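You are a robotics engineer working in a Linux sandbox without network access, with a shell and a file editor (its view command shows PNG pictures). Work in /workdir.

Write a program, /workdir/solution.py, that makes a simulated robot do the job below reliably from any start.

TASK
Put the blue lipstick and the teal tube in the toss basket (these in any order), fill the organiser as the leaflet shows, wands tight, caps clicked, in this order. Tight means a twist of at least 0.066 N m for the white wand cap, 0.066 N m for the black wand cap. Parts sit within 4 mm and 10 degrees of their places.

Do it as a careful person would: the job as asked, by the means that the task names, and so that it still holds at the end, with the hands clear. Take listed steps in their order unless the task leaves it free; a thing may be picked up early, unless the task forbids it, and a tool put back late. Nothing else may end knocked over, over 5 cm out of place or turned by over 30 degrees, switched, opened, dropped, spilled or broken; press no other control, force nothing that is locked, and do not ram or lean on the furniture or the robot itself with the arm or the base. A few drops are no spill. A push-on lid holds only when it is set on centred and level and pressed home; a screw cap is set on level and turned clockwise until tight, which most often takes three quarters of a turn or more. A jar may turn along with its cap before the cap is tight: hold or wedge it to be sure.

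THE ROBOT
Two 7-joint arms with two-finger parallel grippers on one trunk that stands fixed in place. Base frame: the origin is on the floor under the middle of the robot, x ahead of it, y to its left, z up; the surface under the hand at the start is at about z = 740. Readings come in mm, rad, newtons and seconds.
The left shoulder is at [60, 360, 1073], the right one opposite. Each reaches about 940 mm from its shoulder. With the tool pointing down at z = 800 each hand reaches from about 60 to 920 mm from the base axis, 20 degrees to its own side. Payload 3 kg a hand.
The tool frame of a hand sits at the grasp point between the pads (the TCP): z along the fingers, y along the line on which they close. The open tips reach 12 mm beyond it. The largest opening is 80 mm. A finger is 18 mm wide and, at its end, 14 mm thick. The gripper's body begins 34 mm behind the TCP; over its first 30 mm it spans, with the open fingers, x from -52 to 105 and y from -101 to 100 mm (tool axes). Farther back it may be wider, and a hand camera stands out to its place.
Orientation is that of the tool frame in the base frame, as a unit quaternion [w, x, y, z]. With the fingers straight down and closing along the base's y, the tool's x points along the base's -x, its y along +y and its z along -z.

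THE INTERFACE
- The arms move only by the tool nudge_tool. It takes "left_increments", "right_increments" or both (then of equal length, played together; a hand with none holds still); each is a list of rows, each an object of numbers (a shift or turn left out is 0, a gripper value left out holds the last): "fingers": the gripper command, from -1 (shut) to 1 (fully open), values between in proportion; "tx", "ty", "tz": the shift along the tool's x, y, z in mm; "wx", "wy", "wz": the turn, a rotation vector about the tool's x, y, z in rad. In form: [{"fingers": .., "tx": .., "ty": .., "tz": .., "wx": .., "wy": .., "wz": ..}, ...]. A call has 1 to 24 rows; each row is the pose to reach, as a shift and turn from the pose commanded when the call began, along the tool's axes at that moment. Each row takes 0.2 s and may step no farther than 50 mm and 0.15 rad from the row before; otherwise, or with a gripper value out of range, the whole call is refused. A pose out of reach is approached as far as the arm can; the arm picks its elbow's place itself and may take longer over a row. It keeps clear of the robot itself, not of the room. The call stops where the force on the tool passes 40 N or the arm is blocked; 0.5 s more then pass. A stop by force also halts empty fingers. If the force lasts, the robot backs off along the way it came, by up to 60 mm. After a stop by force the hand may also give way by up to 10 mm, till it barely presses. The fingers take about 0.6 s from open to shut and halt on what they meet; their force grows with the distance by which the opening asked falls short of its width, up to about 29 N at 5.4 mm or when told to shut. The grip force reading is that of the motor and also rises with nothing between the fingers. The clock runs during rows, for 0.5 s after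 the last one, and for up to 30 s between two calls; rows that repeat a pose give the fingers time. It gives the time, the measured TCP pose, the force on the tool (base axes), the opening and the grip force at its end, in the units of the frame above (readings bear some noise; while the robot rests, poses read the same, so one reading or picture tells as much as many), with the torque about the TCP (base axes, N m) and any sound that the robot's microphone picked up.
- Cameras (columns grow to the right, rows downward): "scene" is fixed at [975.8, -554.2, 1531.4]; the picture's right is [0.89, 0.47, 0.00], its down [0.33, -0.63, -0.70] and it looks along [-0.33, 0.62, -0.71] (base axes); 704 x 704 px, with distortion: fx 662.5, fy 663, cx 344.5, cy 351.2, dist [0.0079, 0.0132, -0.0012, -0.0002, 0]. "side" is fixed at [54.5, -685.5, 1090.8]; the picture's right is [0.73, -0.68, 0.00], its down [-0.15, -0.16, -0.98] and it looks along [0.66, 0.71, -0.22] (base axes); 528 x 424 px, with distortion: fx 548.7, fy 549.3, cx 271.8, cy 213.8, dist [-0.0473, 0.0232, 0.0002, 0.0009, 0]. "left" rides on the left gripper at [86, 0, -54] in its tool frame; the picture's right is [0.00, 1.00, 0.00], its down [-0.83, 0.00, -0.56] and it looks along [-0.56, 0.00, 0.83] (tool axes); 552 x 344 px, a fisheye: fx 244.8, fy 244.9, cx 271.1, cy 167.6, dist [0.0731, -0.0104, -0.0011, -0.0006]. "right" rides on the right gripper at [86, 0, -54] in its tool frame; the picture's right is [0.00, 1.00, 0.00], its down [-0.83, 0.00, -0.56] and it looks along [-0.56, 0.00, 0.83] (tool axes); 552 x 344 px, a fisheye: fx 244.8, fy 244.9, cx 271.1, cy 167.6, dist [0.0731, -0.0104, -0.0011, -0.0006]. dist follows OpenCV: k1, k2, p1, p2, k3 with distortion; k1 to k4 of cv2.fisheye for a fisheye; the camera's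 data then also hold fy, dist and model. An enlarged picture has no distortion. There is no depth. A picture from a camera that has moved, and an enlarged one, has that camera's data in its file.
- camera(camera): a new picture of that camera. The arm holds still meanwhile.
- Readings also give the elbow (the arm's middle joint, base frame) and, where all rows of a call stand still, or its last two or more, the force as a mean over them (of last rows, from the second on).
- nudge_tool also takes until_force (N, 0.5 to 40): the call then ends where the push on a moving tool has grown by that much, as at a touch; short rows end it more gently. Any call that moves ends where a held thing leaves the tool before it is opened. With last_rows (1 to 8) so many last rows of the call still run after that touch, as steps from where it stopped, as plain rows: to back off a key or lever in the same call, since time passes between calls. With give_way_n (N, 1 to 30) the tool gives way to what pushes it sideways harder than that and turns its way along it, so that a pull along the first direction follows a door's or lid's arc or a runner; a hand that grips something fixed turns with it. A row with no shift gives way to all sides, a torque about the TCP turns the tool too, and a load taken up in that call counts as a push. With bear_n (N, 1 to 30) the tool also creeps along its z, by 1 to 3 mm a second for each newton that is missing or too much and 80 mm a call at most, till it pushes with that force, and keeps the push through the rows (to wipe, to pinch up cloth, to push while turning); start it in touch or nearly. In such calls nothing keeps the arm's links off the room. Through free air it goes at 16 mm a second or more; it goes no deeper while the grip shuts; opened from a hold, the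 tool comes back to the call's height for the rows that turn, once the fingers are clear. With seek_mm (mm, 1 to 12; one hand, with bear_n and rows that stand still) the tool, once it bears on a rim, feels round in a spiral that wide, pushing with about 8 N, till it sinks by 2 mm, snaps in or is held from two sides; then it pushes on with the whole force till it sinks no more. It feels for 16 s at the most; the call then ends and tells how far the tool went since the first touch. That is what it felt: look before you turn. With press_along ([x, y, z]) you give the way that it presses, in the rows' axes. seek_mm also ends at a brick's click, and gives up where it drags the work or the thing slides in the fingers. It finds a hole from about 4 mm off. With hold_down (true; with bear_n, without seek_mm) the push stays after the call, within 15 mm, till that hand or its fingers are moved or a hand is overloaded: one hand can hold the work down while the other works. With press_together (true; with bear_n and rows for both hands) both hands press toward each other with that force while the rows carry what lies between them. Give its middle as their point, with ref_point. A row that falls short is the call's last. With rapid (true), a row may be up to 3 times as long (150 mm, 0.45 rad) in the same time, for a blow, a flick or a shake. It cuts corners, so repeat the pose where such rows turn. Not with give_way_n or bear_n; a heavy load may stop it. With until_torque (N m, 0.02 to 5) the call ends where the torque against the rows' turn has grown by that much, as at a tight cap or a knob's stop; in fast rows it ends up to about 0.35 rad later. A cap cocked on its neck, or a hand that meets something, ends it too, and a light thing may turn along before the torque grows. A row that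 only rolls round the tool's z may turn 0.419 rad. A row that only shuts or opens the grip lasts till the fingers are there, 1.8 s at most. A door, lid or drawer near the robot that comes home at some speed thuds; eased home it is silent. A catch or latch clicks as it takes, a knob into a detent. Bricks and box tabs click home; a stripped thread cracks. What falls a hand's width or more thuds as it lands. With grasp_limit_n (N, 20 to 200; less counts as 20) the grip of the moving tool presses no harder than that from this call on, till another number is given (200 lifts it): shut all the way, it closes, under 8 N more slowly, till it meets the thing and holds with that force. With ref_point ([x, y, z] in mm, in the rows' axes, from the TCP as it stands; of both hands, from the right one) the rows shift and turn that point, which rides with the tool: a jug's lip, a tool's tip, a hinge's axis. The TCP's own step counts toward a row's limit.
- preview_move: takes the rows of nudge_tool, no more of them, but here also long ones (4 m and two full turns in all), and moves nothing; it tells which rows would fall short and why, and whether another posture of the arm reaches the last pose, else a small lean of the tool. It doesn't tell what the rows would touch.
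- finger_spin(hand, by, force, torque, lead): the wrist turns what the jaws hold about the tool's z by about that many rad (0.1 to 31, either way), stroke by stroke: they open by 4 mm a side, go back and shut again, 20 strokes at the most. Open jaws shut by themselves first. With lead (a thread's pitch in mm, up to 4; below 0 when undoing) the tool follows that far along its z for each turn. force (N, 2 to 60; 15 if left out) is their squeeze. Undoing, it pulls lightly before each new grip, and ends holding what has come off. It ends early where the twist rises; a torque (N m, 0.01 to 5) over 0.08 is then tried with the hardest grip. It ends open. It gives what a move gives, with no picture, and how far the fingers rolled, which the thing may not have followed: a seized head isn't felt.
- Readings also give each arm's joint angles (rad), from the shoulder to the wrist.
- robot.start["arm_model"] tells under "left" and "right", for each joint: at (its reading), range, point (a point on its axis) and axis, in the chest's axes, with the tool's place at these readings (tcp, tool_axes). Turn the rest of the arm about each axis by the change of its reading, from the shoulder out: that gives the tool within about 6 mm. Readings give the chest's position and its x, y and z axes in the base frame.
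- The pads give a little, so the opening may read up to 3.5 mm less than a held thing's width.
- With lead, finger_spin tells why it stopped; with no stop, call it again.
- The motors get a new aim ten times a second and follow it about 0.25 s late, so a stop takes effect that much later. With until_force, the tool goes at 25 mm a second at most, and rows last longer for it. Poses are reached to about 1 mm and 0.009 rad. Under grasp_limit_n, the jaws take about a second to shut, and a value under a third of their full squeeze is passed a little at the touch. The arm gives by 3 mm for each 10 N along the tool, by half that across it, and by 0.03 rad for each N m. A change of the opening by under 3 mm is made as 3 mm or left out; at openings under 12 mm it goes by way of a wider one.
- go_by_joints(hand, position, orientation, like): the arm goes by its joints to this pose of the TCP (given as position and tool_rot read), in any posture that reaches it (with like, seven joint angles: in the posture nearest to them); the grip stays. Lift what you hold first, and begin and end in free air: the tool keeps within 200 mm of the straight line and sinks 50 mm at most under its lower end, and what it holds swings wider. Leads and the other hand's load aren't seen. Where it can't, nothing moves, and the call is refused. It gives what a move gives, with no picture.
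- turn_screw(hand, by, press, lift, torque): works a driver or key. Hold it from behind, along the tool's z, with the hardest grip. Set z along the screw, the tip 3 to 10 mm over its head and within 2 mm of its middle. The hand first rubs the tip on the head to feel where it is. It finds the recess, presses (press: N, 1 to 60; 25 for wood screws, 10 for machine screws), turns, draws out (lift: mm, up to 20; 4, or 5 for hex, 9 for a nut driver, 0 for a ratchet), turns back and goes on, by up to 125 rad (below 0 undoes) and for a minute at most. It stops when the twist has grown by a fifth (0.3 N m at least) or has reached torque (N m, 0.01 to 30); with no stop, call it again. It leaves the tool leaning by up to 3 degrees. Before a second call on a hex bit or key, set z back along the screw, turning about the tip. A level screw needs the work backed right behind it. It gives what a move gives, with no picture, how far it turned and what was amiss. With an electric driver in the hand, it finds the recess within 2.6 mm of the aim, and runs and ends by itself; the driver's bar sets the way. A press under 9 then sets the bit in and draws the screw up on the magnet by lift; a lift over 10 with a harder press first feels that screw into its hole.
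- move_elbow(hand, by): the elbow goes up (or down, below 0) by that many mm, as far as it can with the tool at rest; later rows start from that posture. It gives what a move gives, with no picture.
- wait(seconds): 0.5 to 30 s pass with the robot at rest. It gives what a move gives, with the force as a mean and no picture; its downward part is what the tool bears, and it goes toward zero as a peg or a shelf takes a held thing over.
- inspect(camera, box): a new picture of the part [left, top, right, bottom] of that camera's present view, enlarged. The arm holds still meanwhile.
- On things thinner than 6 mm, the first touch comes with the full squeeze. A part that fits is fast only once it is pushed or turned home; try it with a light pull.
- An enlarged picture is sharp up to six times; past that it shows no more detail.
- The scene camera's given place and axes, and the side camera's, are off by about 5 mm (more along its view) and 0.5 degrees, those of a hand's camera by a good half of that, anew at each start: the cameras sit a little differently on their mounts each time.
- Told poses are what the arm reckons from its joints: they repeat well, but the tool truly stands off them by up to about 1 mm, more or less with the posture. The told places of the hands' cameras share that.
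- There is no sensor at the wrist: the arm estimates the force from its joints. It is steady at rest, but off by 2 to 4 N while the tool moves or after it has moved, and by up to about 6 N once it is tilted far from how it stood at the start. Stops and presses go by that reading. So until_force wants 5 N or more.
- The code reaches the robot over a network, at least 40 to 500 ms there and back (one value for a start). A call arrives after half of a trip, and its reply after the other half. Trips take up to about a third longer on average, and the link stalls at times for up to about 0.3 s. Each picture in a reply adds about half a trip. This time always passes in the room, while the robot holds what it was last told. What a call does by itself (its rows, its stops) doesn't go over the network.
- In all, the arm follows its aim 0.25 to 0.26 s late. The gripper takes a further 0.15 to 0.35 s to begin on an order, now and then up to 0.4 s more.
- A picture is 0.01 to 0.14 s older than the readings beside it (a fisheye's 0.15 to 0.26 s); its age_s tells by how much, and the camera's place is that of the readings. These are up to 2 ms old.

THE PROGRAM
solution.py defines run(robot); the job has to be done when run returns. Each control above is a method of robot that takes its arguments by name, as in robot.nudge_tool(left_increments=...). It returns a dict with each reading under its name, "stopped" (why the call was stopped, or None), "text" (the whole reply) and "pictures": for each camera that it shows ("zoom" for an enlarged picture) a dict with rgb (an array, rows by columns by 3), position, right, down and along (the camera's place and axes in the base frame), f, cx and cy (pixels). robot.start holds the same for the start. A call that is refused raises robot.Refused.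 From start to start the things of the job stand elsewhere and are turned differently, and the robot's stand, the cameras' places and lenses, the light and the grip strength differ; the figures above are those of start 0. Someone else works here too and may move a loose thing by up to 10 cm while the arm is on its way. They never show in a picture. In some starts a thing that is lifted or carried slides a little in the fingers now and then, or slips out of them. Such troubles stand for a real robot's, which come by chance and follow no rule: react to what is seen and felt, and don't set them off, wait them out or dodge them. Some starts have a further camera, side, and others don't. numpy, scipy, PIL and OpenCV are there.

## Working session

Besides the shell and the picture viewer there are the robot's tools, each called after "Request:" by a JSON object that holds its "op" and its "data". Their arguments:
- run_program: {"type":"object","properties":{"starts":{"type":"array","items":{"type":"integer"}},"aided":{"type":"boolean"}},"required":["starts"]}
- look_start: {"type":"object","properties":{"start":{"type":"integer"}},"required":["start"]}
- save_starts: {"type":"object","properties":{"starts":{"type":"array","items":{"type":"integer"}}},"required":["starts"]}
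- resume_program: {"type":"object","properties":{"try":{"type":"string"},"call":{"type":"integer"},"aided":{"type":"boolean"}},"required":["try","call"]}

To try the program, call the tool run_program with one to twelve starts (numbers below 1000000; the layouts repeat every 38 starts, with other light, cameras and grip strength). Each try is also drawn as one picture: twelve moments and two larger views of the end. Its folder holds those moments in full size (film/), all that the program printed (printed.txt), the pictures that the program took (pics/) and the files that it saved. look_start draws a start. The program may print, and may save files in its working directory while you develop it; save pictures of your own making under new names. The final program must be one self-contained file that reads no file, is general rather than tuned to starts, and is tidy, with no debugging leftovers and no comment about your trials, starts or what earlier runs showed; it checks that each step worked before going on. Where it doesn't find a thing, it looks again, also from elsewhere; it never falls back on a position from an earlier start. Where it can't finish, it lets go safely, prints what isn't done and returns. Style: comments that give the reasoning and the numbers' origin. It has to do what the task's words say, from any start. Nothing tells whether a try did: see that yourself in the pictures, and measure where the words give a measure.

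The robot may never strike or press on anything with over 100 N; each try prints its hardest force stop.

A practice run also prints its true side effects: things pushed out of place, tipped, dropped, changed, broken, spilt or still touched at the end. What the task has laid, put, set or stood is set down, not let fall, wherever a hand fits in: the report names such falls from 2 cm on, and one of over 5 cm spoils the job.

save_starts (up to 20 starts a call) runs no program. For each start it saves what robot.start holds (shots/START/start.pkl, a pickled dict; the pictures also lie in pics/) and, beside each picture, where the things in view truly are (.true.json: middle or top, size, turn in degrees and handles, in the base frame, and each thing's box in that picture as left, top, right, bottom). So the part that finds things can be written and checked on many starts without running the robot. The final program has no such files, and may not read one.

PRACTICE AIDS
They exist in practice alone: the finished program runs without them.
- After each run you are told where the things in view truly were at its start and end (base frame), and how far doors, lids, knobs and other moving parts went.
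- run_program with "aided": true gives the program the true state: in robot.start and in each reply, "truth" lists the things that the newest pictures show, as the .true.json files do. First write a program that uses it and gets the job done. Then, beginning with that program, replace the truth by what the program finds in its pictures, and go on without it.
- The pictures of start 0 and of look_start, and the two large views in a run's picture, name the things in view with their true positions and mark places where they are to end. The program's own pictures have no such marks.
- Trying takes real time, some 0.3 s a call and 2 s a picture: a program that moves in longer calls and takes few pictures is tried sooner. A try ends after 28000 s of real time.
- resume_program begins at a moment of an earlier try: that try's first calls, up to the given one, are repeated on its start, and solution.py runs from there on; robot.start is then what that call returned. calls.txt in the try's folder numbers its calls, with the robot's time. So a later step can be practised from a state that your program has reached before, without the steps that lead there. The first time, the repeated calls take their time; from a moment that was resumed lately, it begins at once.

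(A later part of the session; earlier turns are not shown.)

```bash
cd /workdir && cat src/d_arm.py
```

```text
# ----------------------------------------------------------------------------- the arms
# The fingers point down. `yaw` turns the hand about the vertical (at 0 the camera is on the
# robot's side and the fingers close along y); it is not wrapped, as the wrist can't turn
# endlessly. `tilt` leans the fingers away from the camera's side, about the line they close on.
class Pose(namedtuple('Pose', 'position yaw tilt')):
    def axes(self):
        return turn(Z, self.yaw) @ np.diag([-1.0, 1, -1]) @ turn(Y, -self.tilt)

    def shifted(self, shift):
        return Pose(self.position + shift, self.yaw, self.tilt)

    def at_height(self, z):
        return self.shifted((z - self.position[2]) * Z)

    def apart(self, other):
        """In mm, with a degree counted as one."""
        return np.linalg.norm(other.position - self.position) + math.hypot(other.yaw - self.yaw, other.tilt - self.tilt)

    def towards(self, other, step=45, angle=7.5):
        """Poses on the way to the other; the steps keep under a row's 50 mm and 0.15 rad."""
        count = max(1, math.ceil(max(np.linalg.norm(other.position - self.position) / step,
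                                     math.hypot(other.yaw - self.yaw, other.tilt - self.tilt) / angle)))
        return [Pose(*(a + (b - a) * i / count for a, b in zip(self, other))) for i in range(1, count + 1)]


MAX_TILT = 52  # beyond this the hand's body comes lower than its fingers


def tilt_for(up):
    """The tilt at which that direction (tool axes) points up."""
    return math.degrees(math.atan2(-up[0], -up[2]))


def holding(held, foot, yaw, lean=0):
    """The pose at this yaw that has the held thing (a body in tool axes) at `foot`, with that lean."""
    tilt = tilt_for(held.axes[:, 2])
    pose = Pose(foot, yaw, tilt - math.copysign(lean, tilt))
    return pose.shifted(-pose.axes @ held.foot)


def in_hand(name, grip, tilt, ahead=0.0):
    """A thing in tool axes, held at the height `grip` so that it is upright at that tilt. The pads
    reach past the TCP, so a tilted hand can also take a thing whose axis is a little `ahead`."""
    axes = Pose(None, 0, tilt).axes.T
    return Body(name, axes @ (ahead * X - grip * Z), axes)


class Arm:
    """One arm with its hand and its camera."""
    STRETCH = 716  # shoulder to wrist: 719 by the arm's model, less a margin from the straight elbow

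    def __init__(self, robot, hand):
        self.robot, self.hand, self.side = robot, hand, 1 if hand == 'left' else -1
        start = robot.start
        self.shoulder = start['chest position'] + np.array(start['arm_model'][hand]['point'][0]) @ start['chest axes']
        self.home = Pose(np.array([330, 500 * self.side, 1030.0]), 0, 0)  # out of the other's way
        self.pose, self.clicked = Pose(None, 0.0, 0.0), False
        self.held = None  # the thing in the fingers, as a body in tool axes
        self.snags = []   # the poses at which it was blocked
        self.read(start)
        self.first_joints = self.joints
        self.mount, self.white = np.zeros(6), np.full(3, 150)
        self.lens = self.view(start['pictures'][hand])

    def read(self, reply):
        w, *xyz = reply[f'{self.hand}_tool_rot']
        self.axes = Rotation.from_quat([*xyz, w]).as_matrix()
        self.gap = reply[f'{self.hand}_finger_gap']
        yaw = self.pose.yaw + wrap(bearing(self.axes[:, 1]) - 90 - self.pose.yaw)
        self.pose = Pose(np.array(reply[f'{self.hand}_position'], float), yaw, tilt_for(self.axes[2]))
        self.joints = [float(angle) for angle in reply[f'{self.hand}_joint angles']]
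        self.force = reply[f'{self.hand}_ft_force'][2]  # its vertical part
        self.clicked |= 'snap' in reply['text']
        if self.held and (self.gap < 2 or 'left the tool' in (reply['stopped'] or '')):
            name, self.held = self.held.name, None
            raise Trouble(f'the {name} slipped out of the fingers')
        return reply

    def winding(self):
        """Near the shoulder the arm's three lengthwise joints wind up; each ends at 2.86 rad."""
        return max(map(abs, self.joints[:5:2]))

    def unwind(self):
        """From high up, where the hand is free to swing, it goes home into a posture like its first.
        The robot may find no way there, so a place farther from the shoulder is tried as well."""
        *xyz, w = Rotation.from_matrix(self.home.axes).as_quat().tolist()
        for pose in (self.home, self.home.shifted((170, -100 * self.side, 70))):
            with contextlib.suppress(self.robot.Refused):
                reply = self.robot.go_by_joints(hand=self.hand, position=pose.position.tolist(),
                                                orientation=[w, *xyz], like=self.first_joints)
                self.pose = pose
                self.read(reply)
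                return self.go(self.home)

    def stretch(self, pose):
        """The wrist is 207 behind the TCP and 88 off the tool's axis, towards the shoulder."""
        line = pose.position - self.shoulder
        along = line @ pose.axes[:, 2]
        return math.hypot(along - 207, math.sqrt(max(line @ line - along ** 2, 0)) - 88)

    def wrist(self, pose):
        """The wrist's place, as an upright pose whose x points to the shoulder."""
        line, axis = self.shoulder - pose.position, pose.axes[:, 2]
        return Pose(pose.position - 207 * axis + 88 * unit(line - (line @ axis) * axis), bearing(-line), 0)

    def bend(self, pose):
        """The sine of how far the hand is bent down from the forearm, with the elbow up; half of a
        bend to the side counts too. Below 0 the wrist tends to wind up, and at -0.45 it is at its end.
        The links are 327 and 393 long, and the forearm's axis points 12 degrees below its link."""
        line = self.wrist(pose).position - self.shoulder
        span, ahead = np.linalg.norm(line), unit(line * (1, 1, 0))
        at_wrist = math.acos(min(1, (span ** 2 + 393 ** 2 - 327 ** 2) / (2 * 393 * span)))
        slope = math.asin(line[2] / span) - at_wrist - math.radians(12)
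        x, y, z = pose.axes[:, 2]
        return (x * ahead[0] + y * ahead[1]) * math.sin(slope) - z * math.cos(slope) + abs(x * ahead[1] - y * ahead[0]) / 2

    def twist(self, pose):
        """How far the last joint is from the middle of its range, which is 164 degrees either
        way. That middle lies 45 degrees inward of the way the arm points."""
        return pose.yaw - bearing(pose.position - self.shoulder) + 45 * self.side

    def leeway(self, pose):
        """How much farther it could go: outwards, and across towards the other hand at its home."""
        return min(self.STRETCH - self.stretch(pose), 270 + self.side * pose.position[1])

    def reaches(self, pose):
        return abs(pose.tilt) < MAX_TILT and abs(self.twist(pose)) < 158 and self.stretch(pose) > 260 and self.leeway(pose) > 0

    def send(self, shifts, turns, **options):
        """Shifts (base axes) and turns (tool axes) are counted from the measured pose, so each
        move also takes out what the one before it missed."""
        rows = [dict(zip(('tx', 'ty', 'tz', 'wx', 'wy', 'wz'), map(float, (*shift @ self.axes, *rotation))))
                for shift, rotation in zip(shifts, turns)]
        return self.read(self.robot.nudge_tool(**{f'{self.hand}_increments': rows}, **options))

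    def relative(self, start, poses, **options):
        """Moves as from `start` through the poses. Counted from a pose that it was sent to, the
        arm doesn't press ever harder against a thing that keeps it from getting there."""
        return self.send([p.position - start.position for p in poses],
                         [Rotation.from_matrix(start.axes.T @ p.axes).as_rotvec() for p in poses], **options)

    def follow(self, poses, **options):
        """Goes through the poses, in calls of at most 24 rows and less than half a turn."""
        while True:
            poses = self.pose.towards(poses[0]) + poses[1:]
            rows = list(itertools.takewhile(lambda p: abs(p.yaw - self.pose.yaw) < 165, poses[:24]))
            reply = self.send([p.position - self.pose.position for p in rows],
                              [Rotation.from_matrix(self.axes.T @ p.axes).as_rotvec() for p in rows], **options)
            if reply['stopped']:
                raise Blocked(f"a move was stopped: {reply['stopped']}")
            if self.pose.apart(rows[-1]) > 6:
                self.settle()
                if self.pose.apart(rows[-1]) > 6:
                    raise Short(f'the {self.hand} arm fell short of a pose')
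            poses = poses[len(rows):]
            if not poses:
                return

    def go(self, pose, step=45, angle=7.5, **options):
        self.follow(self.pose.towards(pose, step, angle), **options)

    def slide(self, shift, step, **options):
        """A straight move that leaves the orientation alone."""
        count = min(24, int(np.linalg.norm(shift) / step) + 1)
        return self.send([shift * (i + 1) / count for i in range(count)], np.zeros((count, 3)), **options)

    def rise_to(self, z):
        if self.slide(max(z - self.pose.position[2], 1) * Z, 10)['stopped']:
            raise Trouble(f'the {self.hand} hand is held back')

    def set_gap(self, gap, **options):
        rows = [{'fingers': min(gap, 80) / 40 - 1}, {}, {}]
        return self.read(self.robot.nudge_tool(**{f'{self.hand}_increments': rows}, **options))

    def settle(self):
        """A picture is older than the pose told with it, so the arm must have come to rest."""
        for _ in range(8):
            before = self.pose.position
            reply = self.read(self.robot.wait(seconds=0.5))
            if np.linalg.norm(self.pose.position - before) < 0.25:
                break
        return reply

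    def view(self, picture):
        return View(picture, (self.pose.position, self.axes, self.gap), self.white, self.mount)

    def look(self):
        self.settle()
        return self.view(self.robot.camera(camera=self.hand)['pictures'][self.hand])

    def zoom(self, points, margin=12):
        """An enlarged picture of the points; a box under a sixth of the picture adds no detail."""
        self.settle()
        self.lens.remount(self.mount)
        pixels = self.lens.project(self.lens.tool[0] + (points - self.pose.position) @ self.axes @ self.lens.tool[1].T)
        size = np.array(self.lens.picture['rgb'].shape[1::-1])
        pixels = np.clip(pixels, 0, size)
        half = int(np.clip(np.ptp(pixels, axis=0).max() / 2 + margin, size[0] / 12, size[1] / 2 - 1))
        u, v = np.clip((pixels.min(0) + pixels.max(0)) / 2, half, size - half).astype(int).tolist()
        box = [u - half, v - half, u + half, v + half]
        return self.view(self.robot.inspect(camera=self.hand, box=box)['pictures']['zoom'])

    def load(self):
        """The held thing in the base frame."""
        return Body(self.held.name, self.pose.position + self.axes @ self.held.foot, self.axes @ self.held.axes)

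    def grasp(self, body):
        """Notes a thing that the jaws have shut on, and tells whether they are on its flats. They
        centre it, and in that case have turned it square. The pads give by up to 2.5 mm."""
        up, foot = body.axes[:, 2] @ self.axes, (body.foot - self.pose.position) @ self.axes
        grip, square = -foot @ up, abs(self.gap - body.kind.width) < 2.5 or not body.kind.period
        axes = Pose(None, 0, tilt_for(up)).axes.T if square else self.axes.T @ body.axes
        self.held = Body(body.name, (foot + grip * up) * (1, 0, 1) - grip * axes[:, 2], axes)
        return square

    def hold(self, body):
        self.held = Body(body.name, (body.foot - self.pose.position) @ self.axes, self.axes.T @ body.axes)
```

```bash
cd /workdir && cat src/e_plan.py
```

```text
# ----------------------------------------------------------------------------- planning
# Where a thing is to go: the name of what takes it (None for the table), the place of its
# foot, its yaw (None if any will do), the height of its foot as it enters, and its lean.
class Goal(namedtuple('Goal', 'base foot yaw entry lean', defaults=[0])):
    def body(self, name):
        """The thing as it rests there."""
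        return resting(name, (*self.foot[:2], TABLE) if self.lean else self.foot, self.yaw or 0, self.lean > 0)


Plan = namedtuple('Plan', 'cost arm pose')
NO_PLAN = Plan(math.inf, None, None)
TILTS = (0, 5, 10, -10, 15, 20, -20, 25, -25, 30, -30, 35, -35, 40, -40, 47, -47)
HARD = 8                      # a plan that costs more than this is worth clearing the way for
EYE = np.array([86, 0, -54])  # the hand camera in tool axes
FOREARM = np.array([[(-70, -120, -200), (150, 120, 70)]])  # a box round the wrist and the forearm's end
RELEASE = 5                   # the fingers open this much wider than the thing to let it go
REGRIP = 8                    # and this much to come down on a wand between its neighbours
SEAT = 15.7                   # a wand's tip over its bottle's foot, when set on but not screwed
PULL = 46                     # the organiser may be moved by up to 50 mm
SCREW_GRIP = 84               # high on the cap, so that only the fingers' slim ends pass its neighbours


def cheapest(plans):
    return min((NO_PLAN, *plans), key=lambda plan: plan.cost)


def opening(body, pose):
    """The gap that clears by 5 mm a side what of the thing passes between the fingers; by 3 mm
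    a lying one, which a graze can't topple."""
    local = (body.skin - pose.position) @ turn(Z, pose.yaw)
    return 2 * abs(local[abs(local[:, 0]) < 16, 1]).max() + (6 if body.lying else 10)


def fouls(held):
    """Whether the held thing would reach into the hand's body."""
    points, boxes = held.skin[:, None], hand_boxes(0)[6:]
    return ((points > boxes[:, 0] - 3) & (points < boxes[:, 1] + 3)).all(2).any()


def depths(pose, boxes):
    """The height of the lowest corner of each box (tool axes), counted from the TCP."""
    return np.minimum(boxes[:, 0] * pose.axes[2], boxes[:, 1] * pose.axes[2]).sum(1)


def clearances(pose, boxes, points):
    """The distance of each box from the points and from the table."""
    low = depths(pose, boxes) + pose.position[2]
    local = pose.axes.T @ (points[points[:, 2] > low.min() - 30] - pose.position).T
    lows, highs = np.ascontiguousarray(boxes.transpose(1, 2, 0))[..., None]  # x, y, z first, which is faster
    local = local.compress(((local > lows.min(1) - 30) & (local < highs.max(1) + 30)).all(0), 1)[:, None]
    out = np.maximum(lows - local, local - highs)
    distance = np.sqrt((np.maximum(out, 0) ** 2).sum(0)) + np.minimum(out.max(0), 0)
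    return np.minimum(distance.min(1, initial=30), low - TABLE)


class Room:
    """What is known of the table, and the choice of poses and ways on it."""

    def __init__(self, arms):
        self.arms = arms
        self.things = {}  # name: body, for all that is not in a hand
        self.bases = {}   # name: the name of what it stands in or on
        self.last = {}    # name: the body as it was before it was taken or lost
        self.holes = {}   # wand: the goal that puts it back in the stand
        self.leaflet = None
        self.sheet = self.clutter = self.clear = np.zeros((0, 3))

    def update(self, body):
        """Notes a thing's new place; what stands in or on it goes along."""
        old, self.things[body.name] = self.things.get(body.name), body
        if self.bases.get(body.name) == 'stand':
            self.holes[body.name] = Goal('stand', body.foot, body.yaw, TABLE + self.things['stand'].height)
        for name in self.contents(body.name):
            self.update(wand_in(body, name) if body.name == 'stand' else
                        self.things[name].moved(body.foot - old.foot, turn(Z, body.yaw - old.yaw), old.foot))

    def renew(self, fit):
        """Takes a survey's word for a big thing only if it is new or has moved: close looks are truer."""
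        old = self.things.get(fit.body.name)
        if not old or np.linalg.norm(old.skin - fit.body.skin, axis=1).max() > 6:
            self.update(fit.body)

    def contents(self, name):
        return [part for part, base in self.bases.items() if base == name]

    def forget(self, name):
        self.bases.pop(name, None)
        if name in self.things:
            self.last[name] = self.things.pop(name)

    def places(self, name):
        """The goals that are meant for a thing, as far as they are ready for it."""
        goals = [self.holes[name]] if name in self.holes else []
        if name in CELLS or BASES[name] in self.bases:
            goals.append(self.goal(name, BASES[name]))
        return goals

    def admit(self, body):
        """Notes a thing that was lost. It may have fallen into one of its places."""
        for goal in self.places(body.name):
            if body.lean < 8 and np.linalg.norm(body.foot - goal.foot) < 4.5:
                self.bases[body.name] = goal.base
        if body.name in TOSS and self.things['basket'].distance(body.middle) < 0:
            self.bases[body.name] = 'basket'
        self.update(body)

    def without(self, *names):
        """A copy to plan in."""
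        room = copy.copy(self)
        room.things = {body.name: body for body in self.others(*names)}
        return room

    def loose(self):
        """The names of the things that are in no place meant for them."""
        return [name for name in ORDER if name in self.things and name not in self.bases]

    def others(self, *names):
        return [body for body in self.things.values() if body.name not in names]

    def obstacles(self, *names):
        return np.vstack([self.sheet] + [body.skin for body in self.others(*names)])

    def goal(self, name, base, lying=False):
        body = self.things[base]
        top = body.foot[2] + body.height
        if base == 'basket' and lying:  # the fingers only fit in at the rim, so it slants with its head on the floor
            return Goal(base, body.point((-38, 0, 3 + KINDS[name].parts[-1].z1 / 2)), body.yaw, top, 120)
        if base == 'basket':
            return Goal(base, body.point((48 * TOSS.index(name) - 24, 0, 2)), None, top)
        if base == 'organiser':
            return Goal(base, body.point((*CELLS[name], CELL_FLOOR)), body.yaw if KINDS[name].period else None, top)
        if name in WANDS:  # square to the row, so that the jaws later open between the rows
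            return Goal(base, body.point(SEAT * Z), self.things['organiser'].yaw, top)
        case, sleeve, _ = body.kind.parts
        return Goal(base, body.point(case.z1 * Z), None, body.foot[2] + sleeve.z1)

    def cost(self, arm, pose, gap, points, watched, slack=0):
        """Infinite if the pose is out of reach or the hand would touch something; else it grows
        as clearance and reach run short, or if the camera's sight of `watched` is blocked.
        The hand comes straight down, so only its lowest pose needs to be checked."""
        if not (arm.reaches(pose) and arm.reaches(pose.shifted(110 * Z))) or (bend := arm.bend(pose)) < -0.36:
            return math.inf
        boxes = hand_boxes(gap)
        room = clearances(pose, boxes, points) + slack
        fingers, rest = room[:6].min(), room[6:].min()
        if fingers < 0.5 or rest < 2.5 or clearances(arm.wrist(pose), FOREARM, points)[0] < 0:
            return math.inf
        sight = pose.position + pose.axes @ EYE + 35 * Z - watched
        along = np.clip((points - watched) @ sight / (sight @ sight), 0.1, 1)
        blocked = np.linalg.norm(points - watched - along[:, None] * sight, axis=1).min(initial=6) < 6
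        clutter = clearances(pose, boxes, self.clutter).min()  # its hull is too big, so it only counts against
        return (2 * math.exp(-fingers / 3) + 3 * math.exp(-rest / 6) + 2 * math.exp(-max(clutter, -10) / 10)
                + 1.8 * math.exp(-arm.leeway(pose) / 20) + 0.5 * math.exp(-bend / 0.17) + blocked
                + abs(pose.tilt) / 100 + (arm.twist(pose) / 180) ** 4
                + 5 * sum(pose.apart(snag) < 70 for snag in arm.snags))

    def nearby(self, point, *names):
        points = self.obstacles(*names)
        return points[np.linalg.norm((points - point)[:, :2], axis=1) < 380]

    def best_pick(self, arm, body, held, limit):
        """The jaws close level, best straight across the thing and on its flats, but up to `limit`
        degrees askew. The tube is round enough to be taken from any side."""
        points, plans = self.nearby(body.foot, body.name), []
        grip, up = -held.foot @ held.axes[:, 2] * Z, body.axes[:, 2]
        for yaw in body.yaw + np.arange(-360, 361, 4.5 if limit > 40 else 9):
            ahead, across, _ = turn(Z, yaw).T
            pose = Pose(body.point(grip), yaw, wrap(tilt_for(held.axes[:, 2]) - bearing((up[2], up @ ahead))))
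            skew, roll = math.degrees(math.asin(min(abs(up @ across), 1))), bearing(across @ body.axes)
            if not body.lying:
                skew += {0: 0, 90: abs(wrap(roll, 90)), 180: min(abs(wrap(roll, 180)), 25)}[body.kind.period]
            if skew < limit + 0.1 and abs(pose.tilt) < MAX_TILT:
                pose = pose.shifted(-pose.axes @ held.point(grip))
                cost = self.cost(arm, pose, opening(body, pose), points, body.point(0.6 * body.height * Z))
                plans.append(Plan(cost + min(1.5 * (skew / 15) ** 2, 1 + skew / 30), arm, pose))
        return cheapest(plans)

    def best_place(self, arm, held, goal, slack=0):
        """A thing never sits in the hand quite as planned, so the final choice gets some `slack`."""
        points, watched = self.nearby(goal.foot, held.name), np.r_[goal.foot[:2], goal.entry + 12]
        if goal.yaw is None:  # the steps include those square to the rows, between which the hand just fits
            yaws = self.things['organiser'].yaw % 10 + np.arange(-270, 270, 10)
        else:
            yaws = goal.yaw + np.arange(-360, 361, 90)
        poses = [holding(held, goal.foot, yaw, goal.lean) for yaw in yaws]
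        if goal.lean:
            poses = [pose for pose in poses if abs(wrap(bearing(pose.axes @ held.axes[:, 2]) - goal.yaw)) < 45]
        gap = held.kind.width + RELEASE
        return cheapest(Plan(self.cost(arm, pose, gap, points, watched, slack), arm, pose) for pose in poses)

    @staticmethod
    def ways_to_hold(body, goal):
        """As (cost, the thing in tool axes). A lying thing is righted by swinging the hand from one
        side of the vertical to the other; `ahead` keeps the fingertips off the table then. Such a
        grip is at the pads' corner, so the thing is better stood up and taken anew than fitted."""
        if body.lying and goal.base in (None, 'basket'):  # anywhere along its firm, thick parts
            grips = [z for z in np.arange(5, body.height, 9) if body.kind.part_at(z).foot[0] > 7]
            for grip, side, tilt in itertools.product(grips, (1, -1) if goal.lean else (0,), range(-50, 51, 10)):
                held = in_hand(body.name, grip, 90 * side + tilt, side * (4.5 + abs(tilt) / 13))
                if not fouls(held):
                    yield ((grip - np.mean(grips)) / 30) ** 2 + 2 * (not goal.lean), held
        for rank, grip in enumerate(() if goal.lean else body.kind.grips):
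            cost = 0.3 * rank ** 2 + 3 * (body.lying and goal.base in ('organiser', *CELLS))
            if body.lying:
                yield from ((cost, in_hand(body.name, grip, tilt, 8)) for tilt in (43, 40, 50))
            for ahead, tilt in itertools.product((0, 7), TILTS):
                if tilt >= -20 or goal.base in (None, 'basket'):  # else it hides its own foot and the hole
                    yield cost + ahead / 7, in_hand(body.name, grip, tilt, ahead * tilt / 45)
        if body.name in WANDS.values() and not body.lying and not goal.base:
            for tilt in range(0, 41, 2):  # by the neck, with the pads' lowest corner just over the shoulder
                yield 2.5, in_hand(body.name, 58.7 + 12 * math.cos(math.radians(tilt)) + 9 * math.sin(math.radians(tilt)), tilt)

    def best_grip(self, body, goal):
        """The pick that costs least together with the placing it leads to."""
        ways = [(cost, held) for cost, held in self.ways_to_hold(body, goal)
                if abs(abs(tilt_for(held.axes[:, 2])) - body.lean) < MAX_TILT]
        best, limit = NO_PLAN, 45 if goal.lean or not (goal.base or body.lying) else 25
        for (cost, held), arm in itertools.product(sorted(ways, key=lambda way: way[0]), self.arms):
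            if cost < best.cost:
                cost += self.best_place(arm, held, goal).cost
            if cost < best.cost:
                pick = self.best_pick(arm, body, held, limit)
                best = cheapest([best, pick._replace(cost=pick.cost + cost)])
        return best

    def route(self, name):
        """The next leg for a thing, as (goal, grip) with the cost of all legs. It goes by way of a
        resting place where one grip doesn't suit both ends, or one arm doesn't reach both. A thing
        that lies where it can't be righted is first laid elsewhere, with its head towards the robot."""
        body = self.things[name]
        goal = self.goal(name, BASES[name], body.lying and name == 'teal tube')  # too flat to be righted
        legs = [(goal, self.best_grip(body, goal))]
        if legs[0][1].cost > 3 and self.bases.get(name) != 'stand':
            rest = self.free_spot(name, True) if goal.lean else self.resting_place(name)
            onward = 1 + self.best_grip(rest.body(name), goal).cost
            first = self.best_grip(body, rest)
            legs.append((rest, first._replace(cost=first.cost + onward)))
            if body.lying and first.cost > 9 and not goal.lean:
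                turned, first = self.aside(name)
                legs.append((turned, first._replace(cost=first.cost + 5 + onward)))  # righting costs about 5
        return min(legs, key=lambda leg: leg[1].cost)

    def aside(self, name):
        """The leg that takes a thing to a free spot as it is, standing or lying."""
        goal = self.free_spot(name, self.things[name].lying)
        return goal, self.best_grip(self.things[name], goal)

    def best_stroke(self, cap, last):
        """Where to begin a clockwise sweep about a wand's axis, and its angle: half a turn if the
        hand is clear and in reach all the way, else a quarter. 10 degrees are kept to turn back.
        The jaws are open only at its ends, where they should not face a neighbour, since those
        stand a mm off. The arm that came `last` is preferred."""
        points, best = self.nearby(cap.foot, cap.name, WANDS[cap.name]), (NO_PLAN, 0)
        for sweep, tilt, arm, yaw in itertools.product((180, 90), (0, 10, 20, 30, 40), self.arms,
                                                       cap.yaw + np.arange(-360, 361, 90)):
            held, cost = in_hand(cap.name, SCREW_GRIP, tilt), 0
            extra = 180 / sweep + (arm is not last) / 2 + abs(wrap(yaw - self.things['organiser'].yaw, 180)) / 90
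            for t in range(-10, sweep + 1, 10):
                if cost < best[0].cost:
                    pose = holding(held, cap.foot, yaw - t)
                    gap = cap.kind.width + {0: REGRIP, sweep: RELEASE}.get(t, 0)
                    cost = max(cost, self.cost(arm, pose, gap, points, pose.position + 50 * Z) + extra)
            if cost < best[0].cost:
                best = Plan(cost, arm, holding(held, cap.foot, yaw)), sweep
        return best

    def best_hook(self):
        """How to drag the empty organiser towards the robot, as (plan, gap, shift). A finger dips
        8 mm into each of two cells, near the line of the pull so that it doesn't turn. A finger of
        18 mm fits a cell of 21 at up to 10 degrees of tilt."""
        organiser, best = self.things['organiser'], (NO_PLAN, 0, None)
        points = self.nearby(organiser.foot, 'organiser')
        cells = [organiser.point((*cell, organiser.height - 4)) for cell in CELLS.values()]
        pairs = [(a, b) for a, b in itertools.combinations(cells, 2) if np.linalg.norm(b - a) < 50]
        for aside in (0, -30, 30):
            way = turn(Z, aside) @ -X
            if (organiser.moved(PULL * way).distance(points) < np.minimum(organiser.distance(points), 8)).any():
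                continue
            for (a, b), arm, tilt, t in itertools.product(pairs, self.arms, (0, 5, 10), range(-270, 271, 180)):
                pose = Pose((a + b) / 2, bearing(b - a) + t, tilt)
                pose, gap = pose.shifted(-8 * pose.axes[:, 2]), np.linalg.norm(b - a) - 14
                cost = abs(aside) / 15 + tilt / 10 + abs(np.cross(way, pose.position - organiser.foot)[2]) / 30
                if cost < best[0].cost:
                    cost += max(self.cost(arm, pose.shifted(s * PULL * way), gap, points, pose.position) for s in (0, 0.5, 1))
                if cost < best[0].cost:
                    best = Plan(cost, arm, pose), gap, PULL * way
        return best

    def best_push(self, name):
        """For a lying thing with no room beside it: how the shut fingers can push it lengthwise
        to where it can be taken, as (plan, shift). They start 20 mm off its end, 3 mm up."""
        body, best, room = self.things[name], (NO_PLAN, None), self.without()
        points = self.nearby(body.foot, name)
        for end, aside in itertools.product((0, 1), (0, -15, 15)):
            yaw = body.yaw + 180 * end + aside
            way, length = turn(Z, yaw) @ X, 0
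            while length < 160 and body.moved(length * way).distance(points).min() > -3:
                length += 32
                room.things[name] = body.moved(length * way)
                if room.aside(name)[1].cost < HARD + 2:
                    break
            else:
                continue
            for arm, t, tilt, off in itertools.product(self.arms, range(-450, 271, 45), range(-45, 46, 15), (0, -6, 6)):
                pose = Pose(body.point(end * body.height * Z) - 20 * way + off * np.cross(Z, way), yaw + t, tilt)
                pose = pose.shifted(-6 * pose.axes[:, 2]).at_height(body.skin[:, 2].min() + 3 - depths(pose, hand_boxes(0))[0])
                cost = length / 64 + abs(aside) / 15 + abs(off) / 6 + abs(wrap(t, 90)) / 30
                for share in np.linspace(0, length + 8, length // 16 + 1):
                    if cost < best[0].cost:
                        cost += self.cost(arm, pose.shifted(share * way), 0, points, body.middle) / (length // 16 + 1)
                if cost < best[0].cost:
                    best = Plan(cost, arm, pose), (length + 8) * way
        return best

    def rehearsal(self):
        """For each step: the name, the goal, and the room as it will be when its turn comes."""
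        room = self.without()
        for name in ORDER:
            goal = room.goal(name, BASES[name])
            yield name, goal, room
            room.things[name] = goal.body(name)

    def organiser_is_awkward(self):
        """Whether it stands far off, so that some step would leave the hands little room or reach."""
        if self.things['organiser'].foot[0] < 620:
            return False
        for name, goal, room in self.without(*LOOSE).rehearsal():
            placed = goal.body(name)
            costs = (cost + room.best_place(arm, held, goal).cost for cost, held in self.ways_to_hold(placed, goal) for arm in self.arms)
            if name not in TOSS and all(cost > 3 for cost in costs):
                return True
            if name in WANDS and room.best_stroke(placed, None)[0].cost > 5:
                return True
        return False

    def hemmed_in(self):
        """The things that will be much harder to take once the steps before them are done. Where
        it is hard, other loose things would be cleared away, now as well as later."""
        names = []
        for name, goal, room in self.rehearsal():
            if name in self.loose() and (later := room.route(name)[1].cost) > 4:
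                spare = [other for other in self.loose() if other != name and later > HARD]
                if spare:
                    later = room.without(*set(spare) & set(ORDER[ORDER.index(name):])).route(name)[1].cost
                spot, now = self.without(*spare).aside(name)
                if now.cost + room.best_grip(spot.body(name), goal).cost + 2 < later:
                    names.append(name)
        return names

    def blockers(self, name, cost_of):
        """The fewest loose things without which a move on `name` is no longer hard, from the front.
        `cost_of` gives that move's cost in a room."""
        names, cost = [other for other in self.loose() if other != name], cost_of(self)
        if cost < HARD or cost <= (bearable := max(HARD, cost_of(self.without(*names)) + 2)):
            return []
        for other in sorted(names, key=lambda n: -np.linalg.norm(self.things[n].foot - self.things[name].foot)):
            if cost_of(self.without(*set(names) - {other})) <= bearable:
                names.remove(other)
        return sorted(names, key=lambda n: self.things[n].foot[0])

    def lookouts(self, name, watched):
        """Poses, above everything, from which a hand camera sees that point of the thing from
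        close: the best first, and each from another side."""
        points = self.nearby(watched, name)
        arms = sorted(self.arms, key=lambda arm: np.linalg.norm(arm.shoulder - watched))
        poses = [Pose(watched, yaw, tilt) for yaw in range(-180, 181, 30) for tilt in (0, 20, 35)]
        poses = [pose.shifted(pose.axes[:, 2] * (TABLE + 150 - watched[2]) / pose.axes[2, 2]) for pose in poses]
        plans = [Plan(self.cost(arm, pose, 40, points, watched) + arms.index(arm), arm, pose) for arm in arms for pose in poses]
        while (best := cheapest(plans)).arm:
            yield best
            plans = [plan for plan in plans if abs(wrap(plan.pose.yaw - best.pose.yaw)) > 50]

    def free_spot(self, name, lying=False):
        """A goal on the open table, within easy reach of both arms."""
        points = np.vstack([self.obstacles(name)[::4], self.clutter])
        spots = self.clear[::3]
        room = cKDTree(points[:, :2]).query(spots[:, :2])[0]
        room = np.minimum(room, 40 + spots[:, 0] - spots[:, 0].min(initial=AREA[1]))  # nothing should roll off the edge
        reach = np.max([np.linalg.norm((spots - arm.shoulder)[:, :2], axis=1) for arm in self.arms], 0)
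        if not len(spots) or room.max() < 45:
            raise Trouble('there is no free spot on the table')
        spot = spots[np.argmax(np.minimum(room, 120) - 0.3 * reach)]
        return Goal(None, spot + (20, 0, GIRTH), 180, TABLE, 90) if lying else Goal(None, spot, None, TABLE)

    def resting_place(self, name):
        return self.holes[name] if name in WANDS else self.free_spot(name)

    def way(self, arm, goal):
        """Poses up, across and down: as low as passes all that is known by 20 mm and any small thing
        that has been moved unseen, and drawn back towards the shoulder if there is no room to turn
        the hand where it is."""
        boxes, start = hand_boxes(arm.gap), arm.pose
        if arm.held:
            boxes = np.vstack([boxes, [[arm.held.skin.min(0), arm.held.skin.max(0)]]])
        if start.at_height(0).apart(goal.at_height(0)) < 10:  # a mere correction
            over = goal.at_height(max(start.position[2], goal.position[2]))
            return start.towards(over) + over.towards(goal)
        points, best = self.obstacles(), (-math.inf, None)
        level = TABLE + 105 - min(depths(pose, boxes).min() for pose in (start, goal))
        for back, rise in sorted(itertools.product((0, 60, 140), range(0, 225, 25)), key=sum):
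            ends = [pose.at_height(max(pose.position[2], level + rise)) for pose in (start, goal)]
            drawn = [pose.shifted(back * unit((arm.shoulder - pose.position) * (1, 1, 0))) for pose in ends]
            corners = [ends[0], *drawn, ends[1]] if back else ends
            across = [pose for a, b in zip(corners, corners[1:]) for pose in a.towards(b, 20, 10)]
            room = min(20, 3 * (arm.STRETCH + 10 - max(map(arm.stretch, across))))
            for pose in across:
                if room > best[0]:
                    room = min(room, clearances(pose, boxes, points).min(),
                               max(8, clearances(pose, boxes, self.clutter).min()))
            if room > best[0]:
                best = room, [start, *corners, goal]
            if room >= 20:
                break
        if best[0] < 3:
            raise Trouble('there is no clear way for the hand')
        # The arm cuts corners, so each is held for one more row.
        return [pose for a, b in zip(best[1], best[1][1:]) for pose in a.towards(b) + [b]]
```

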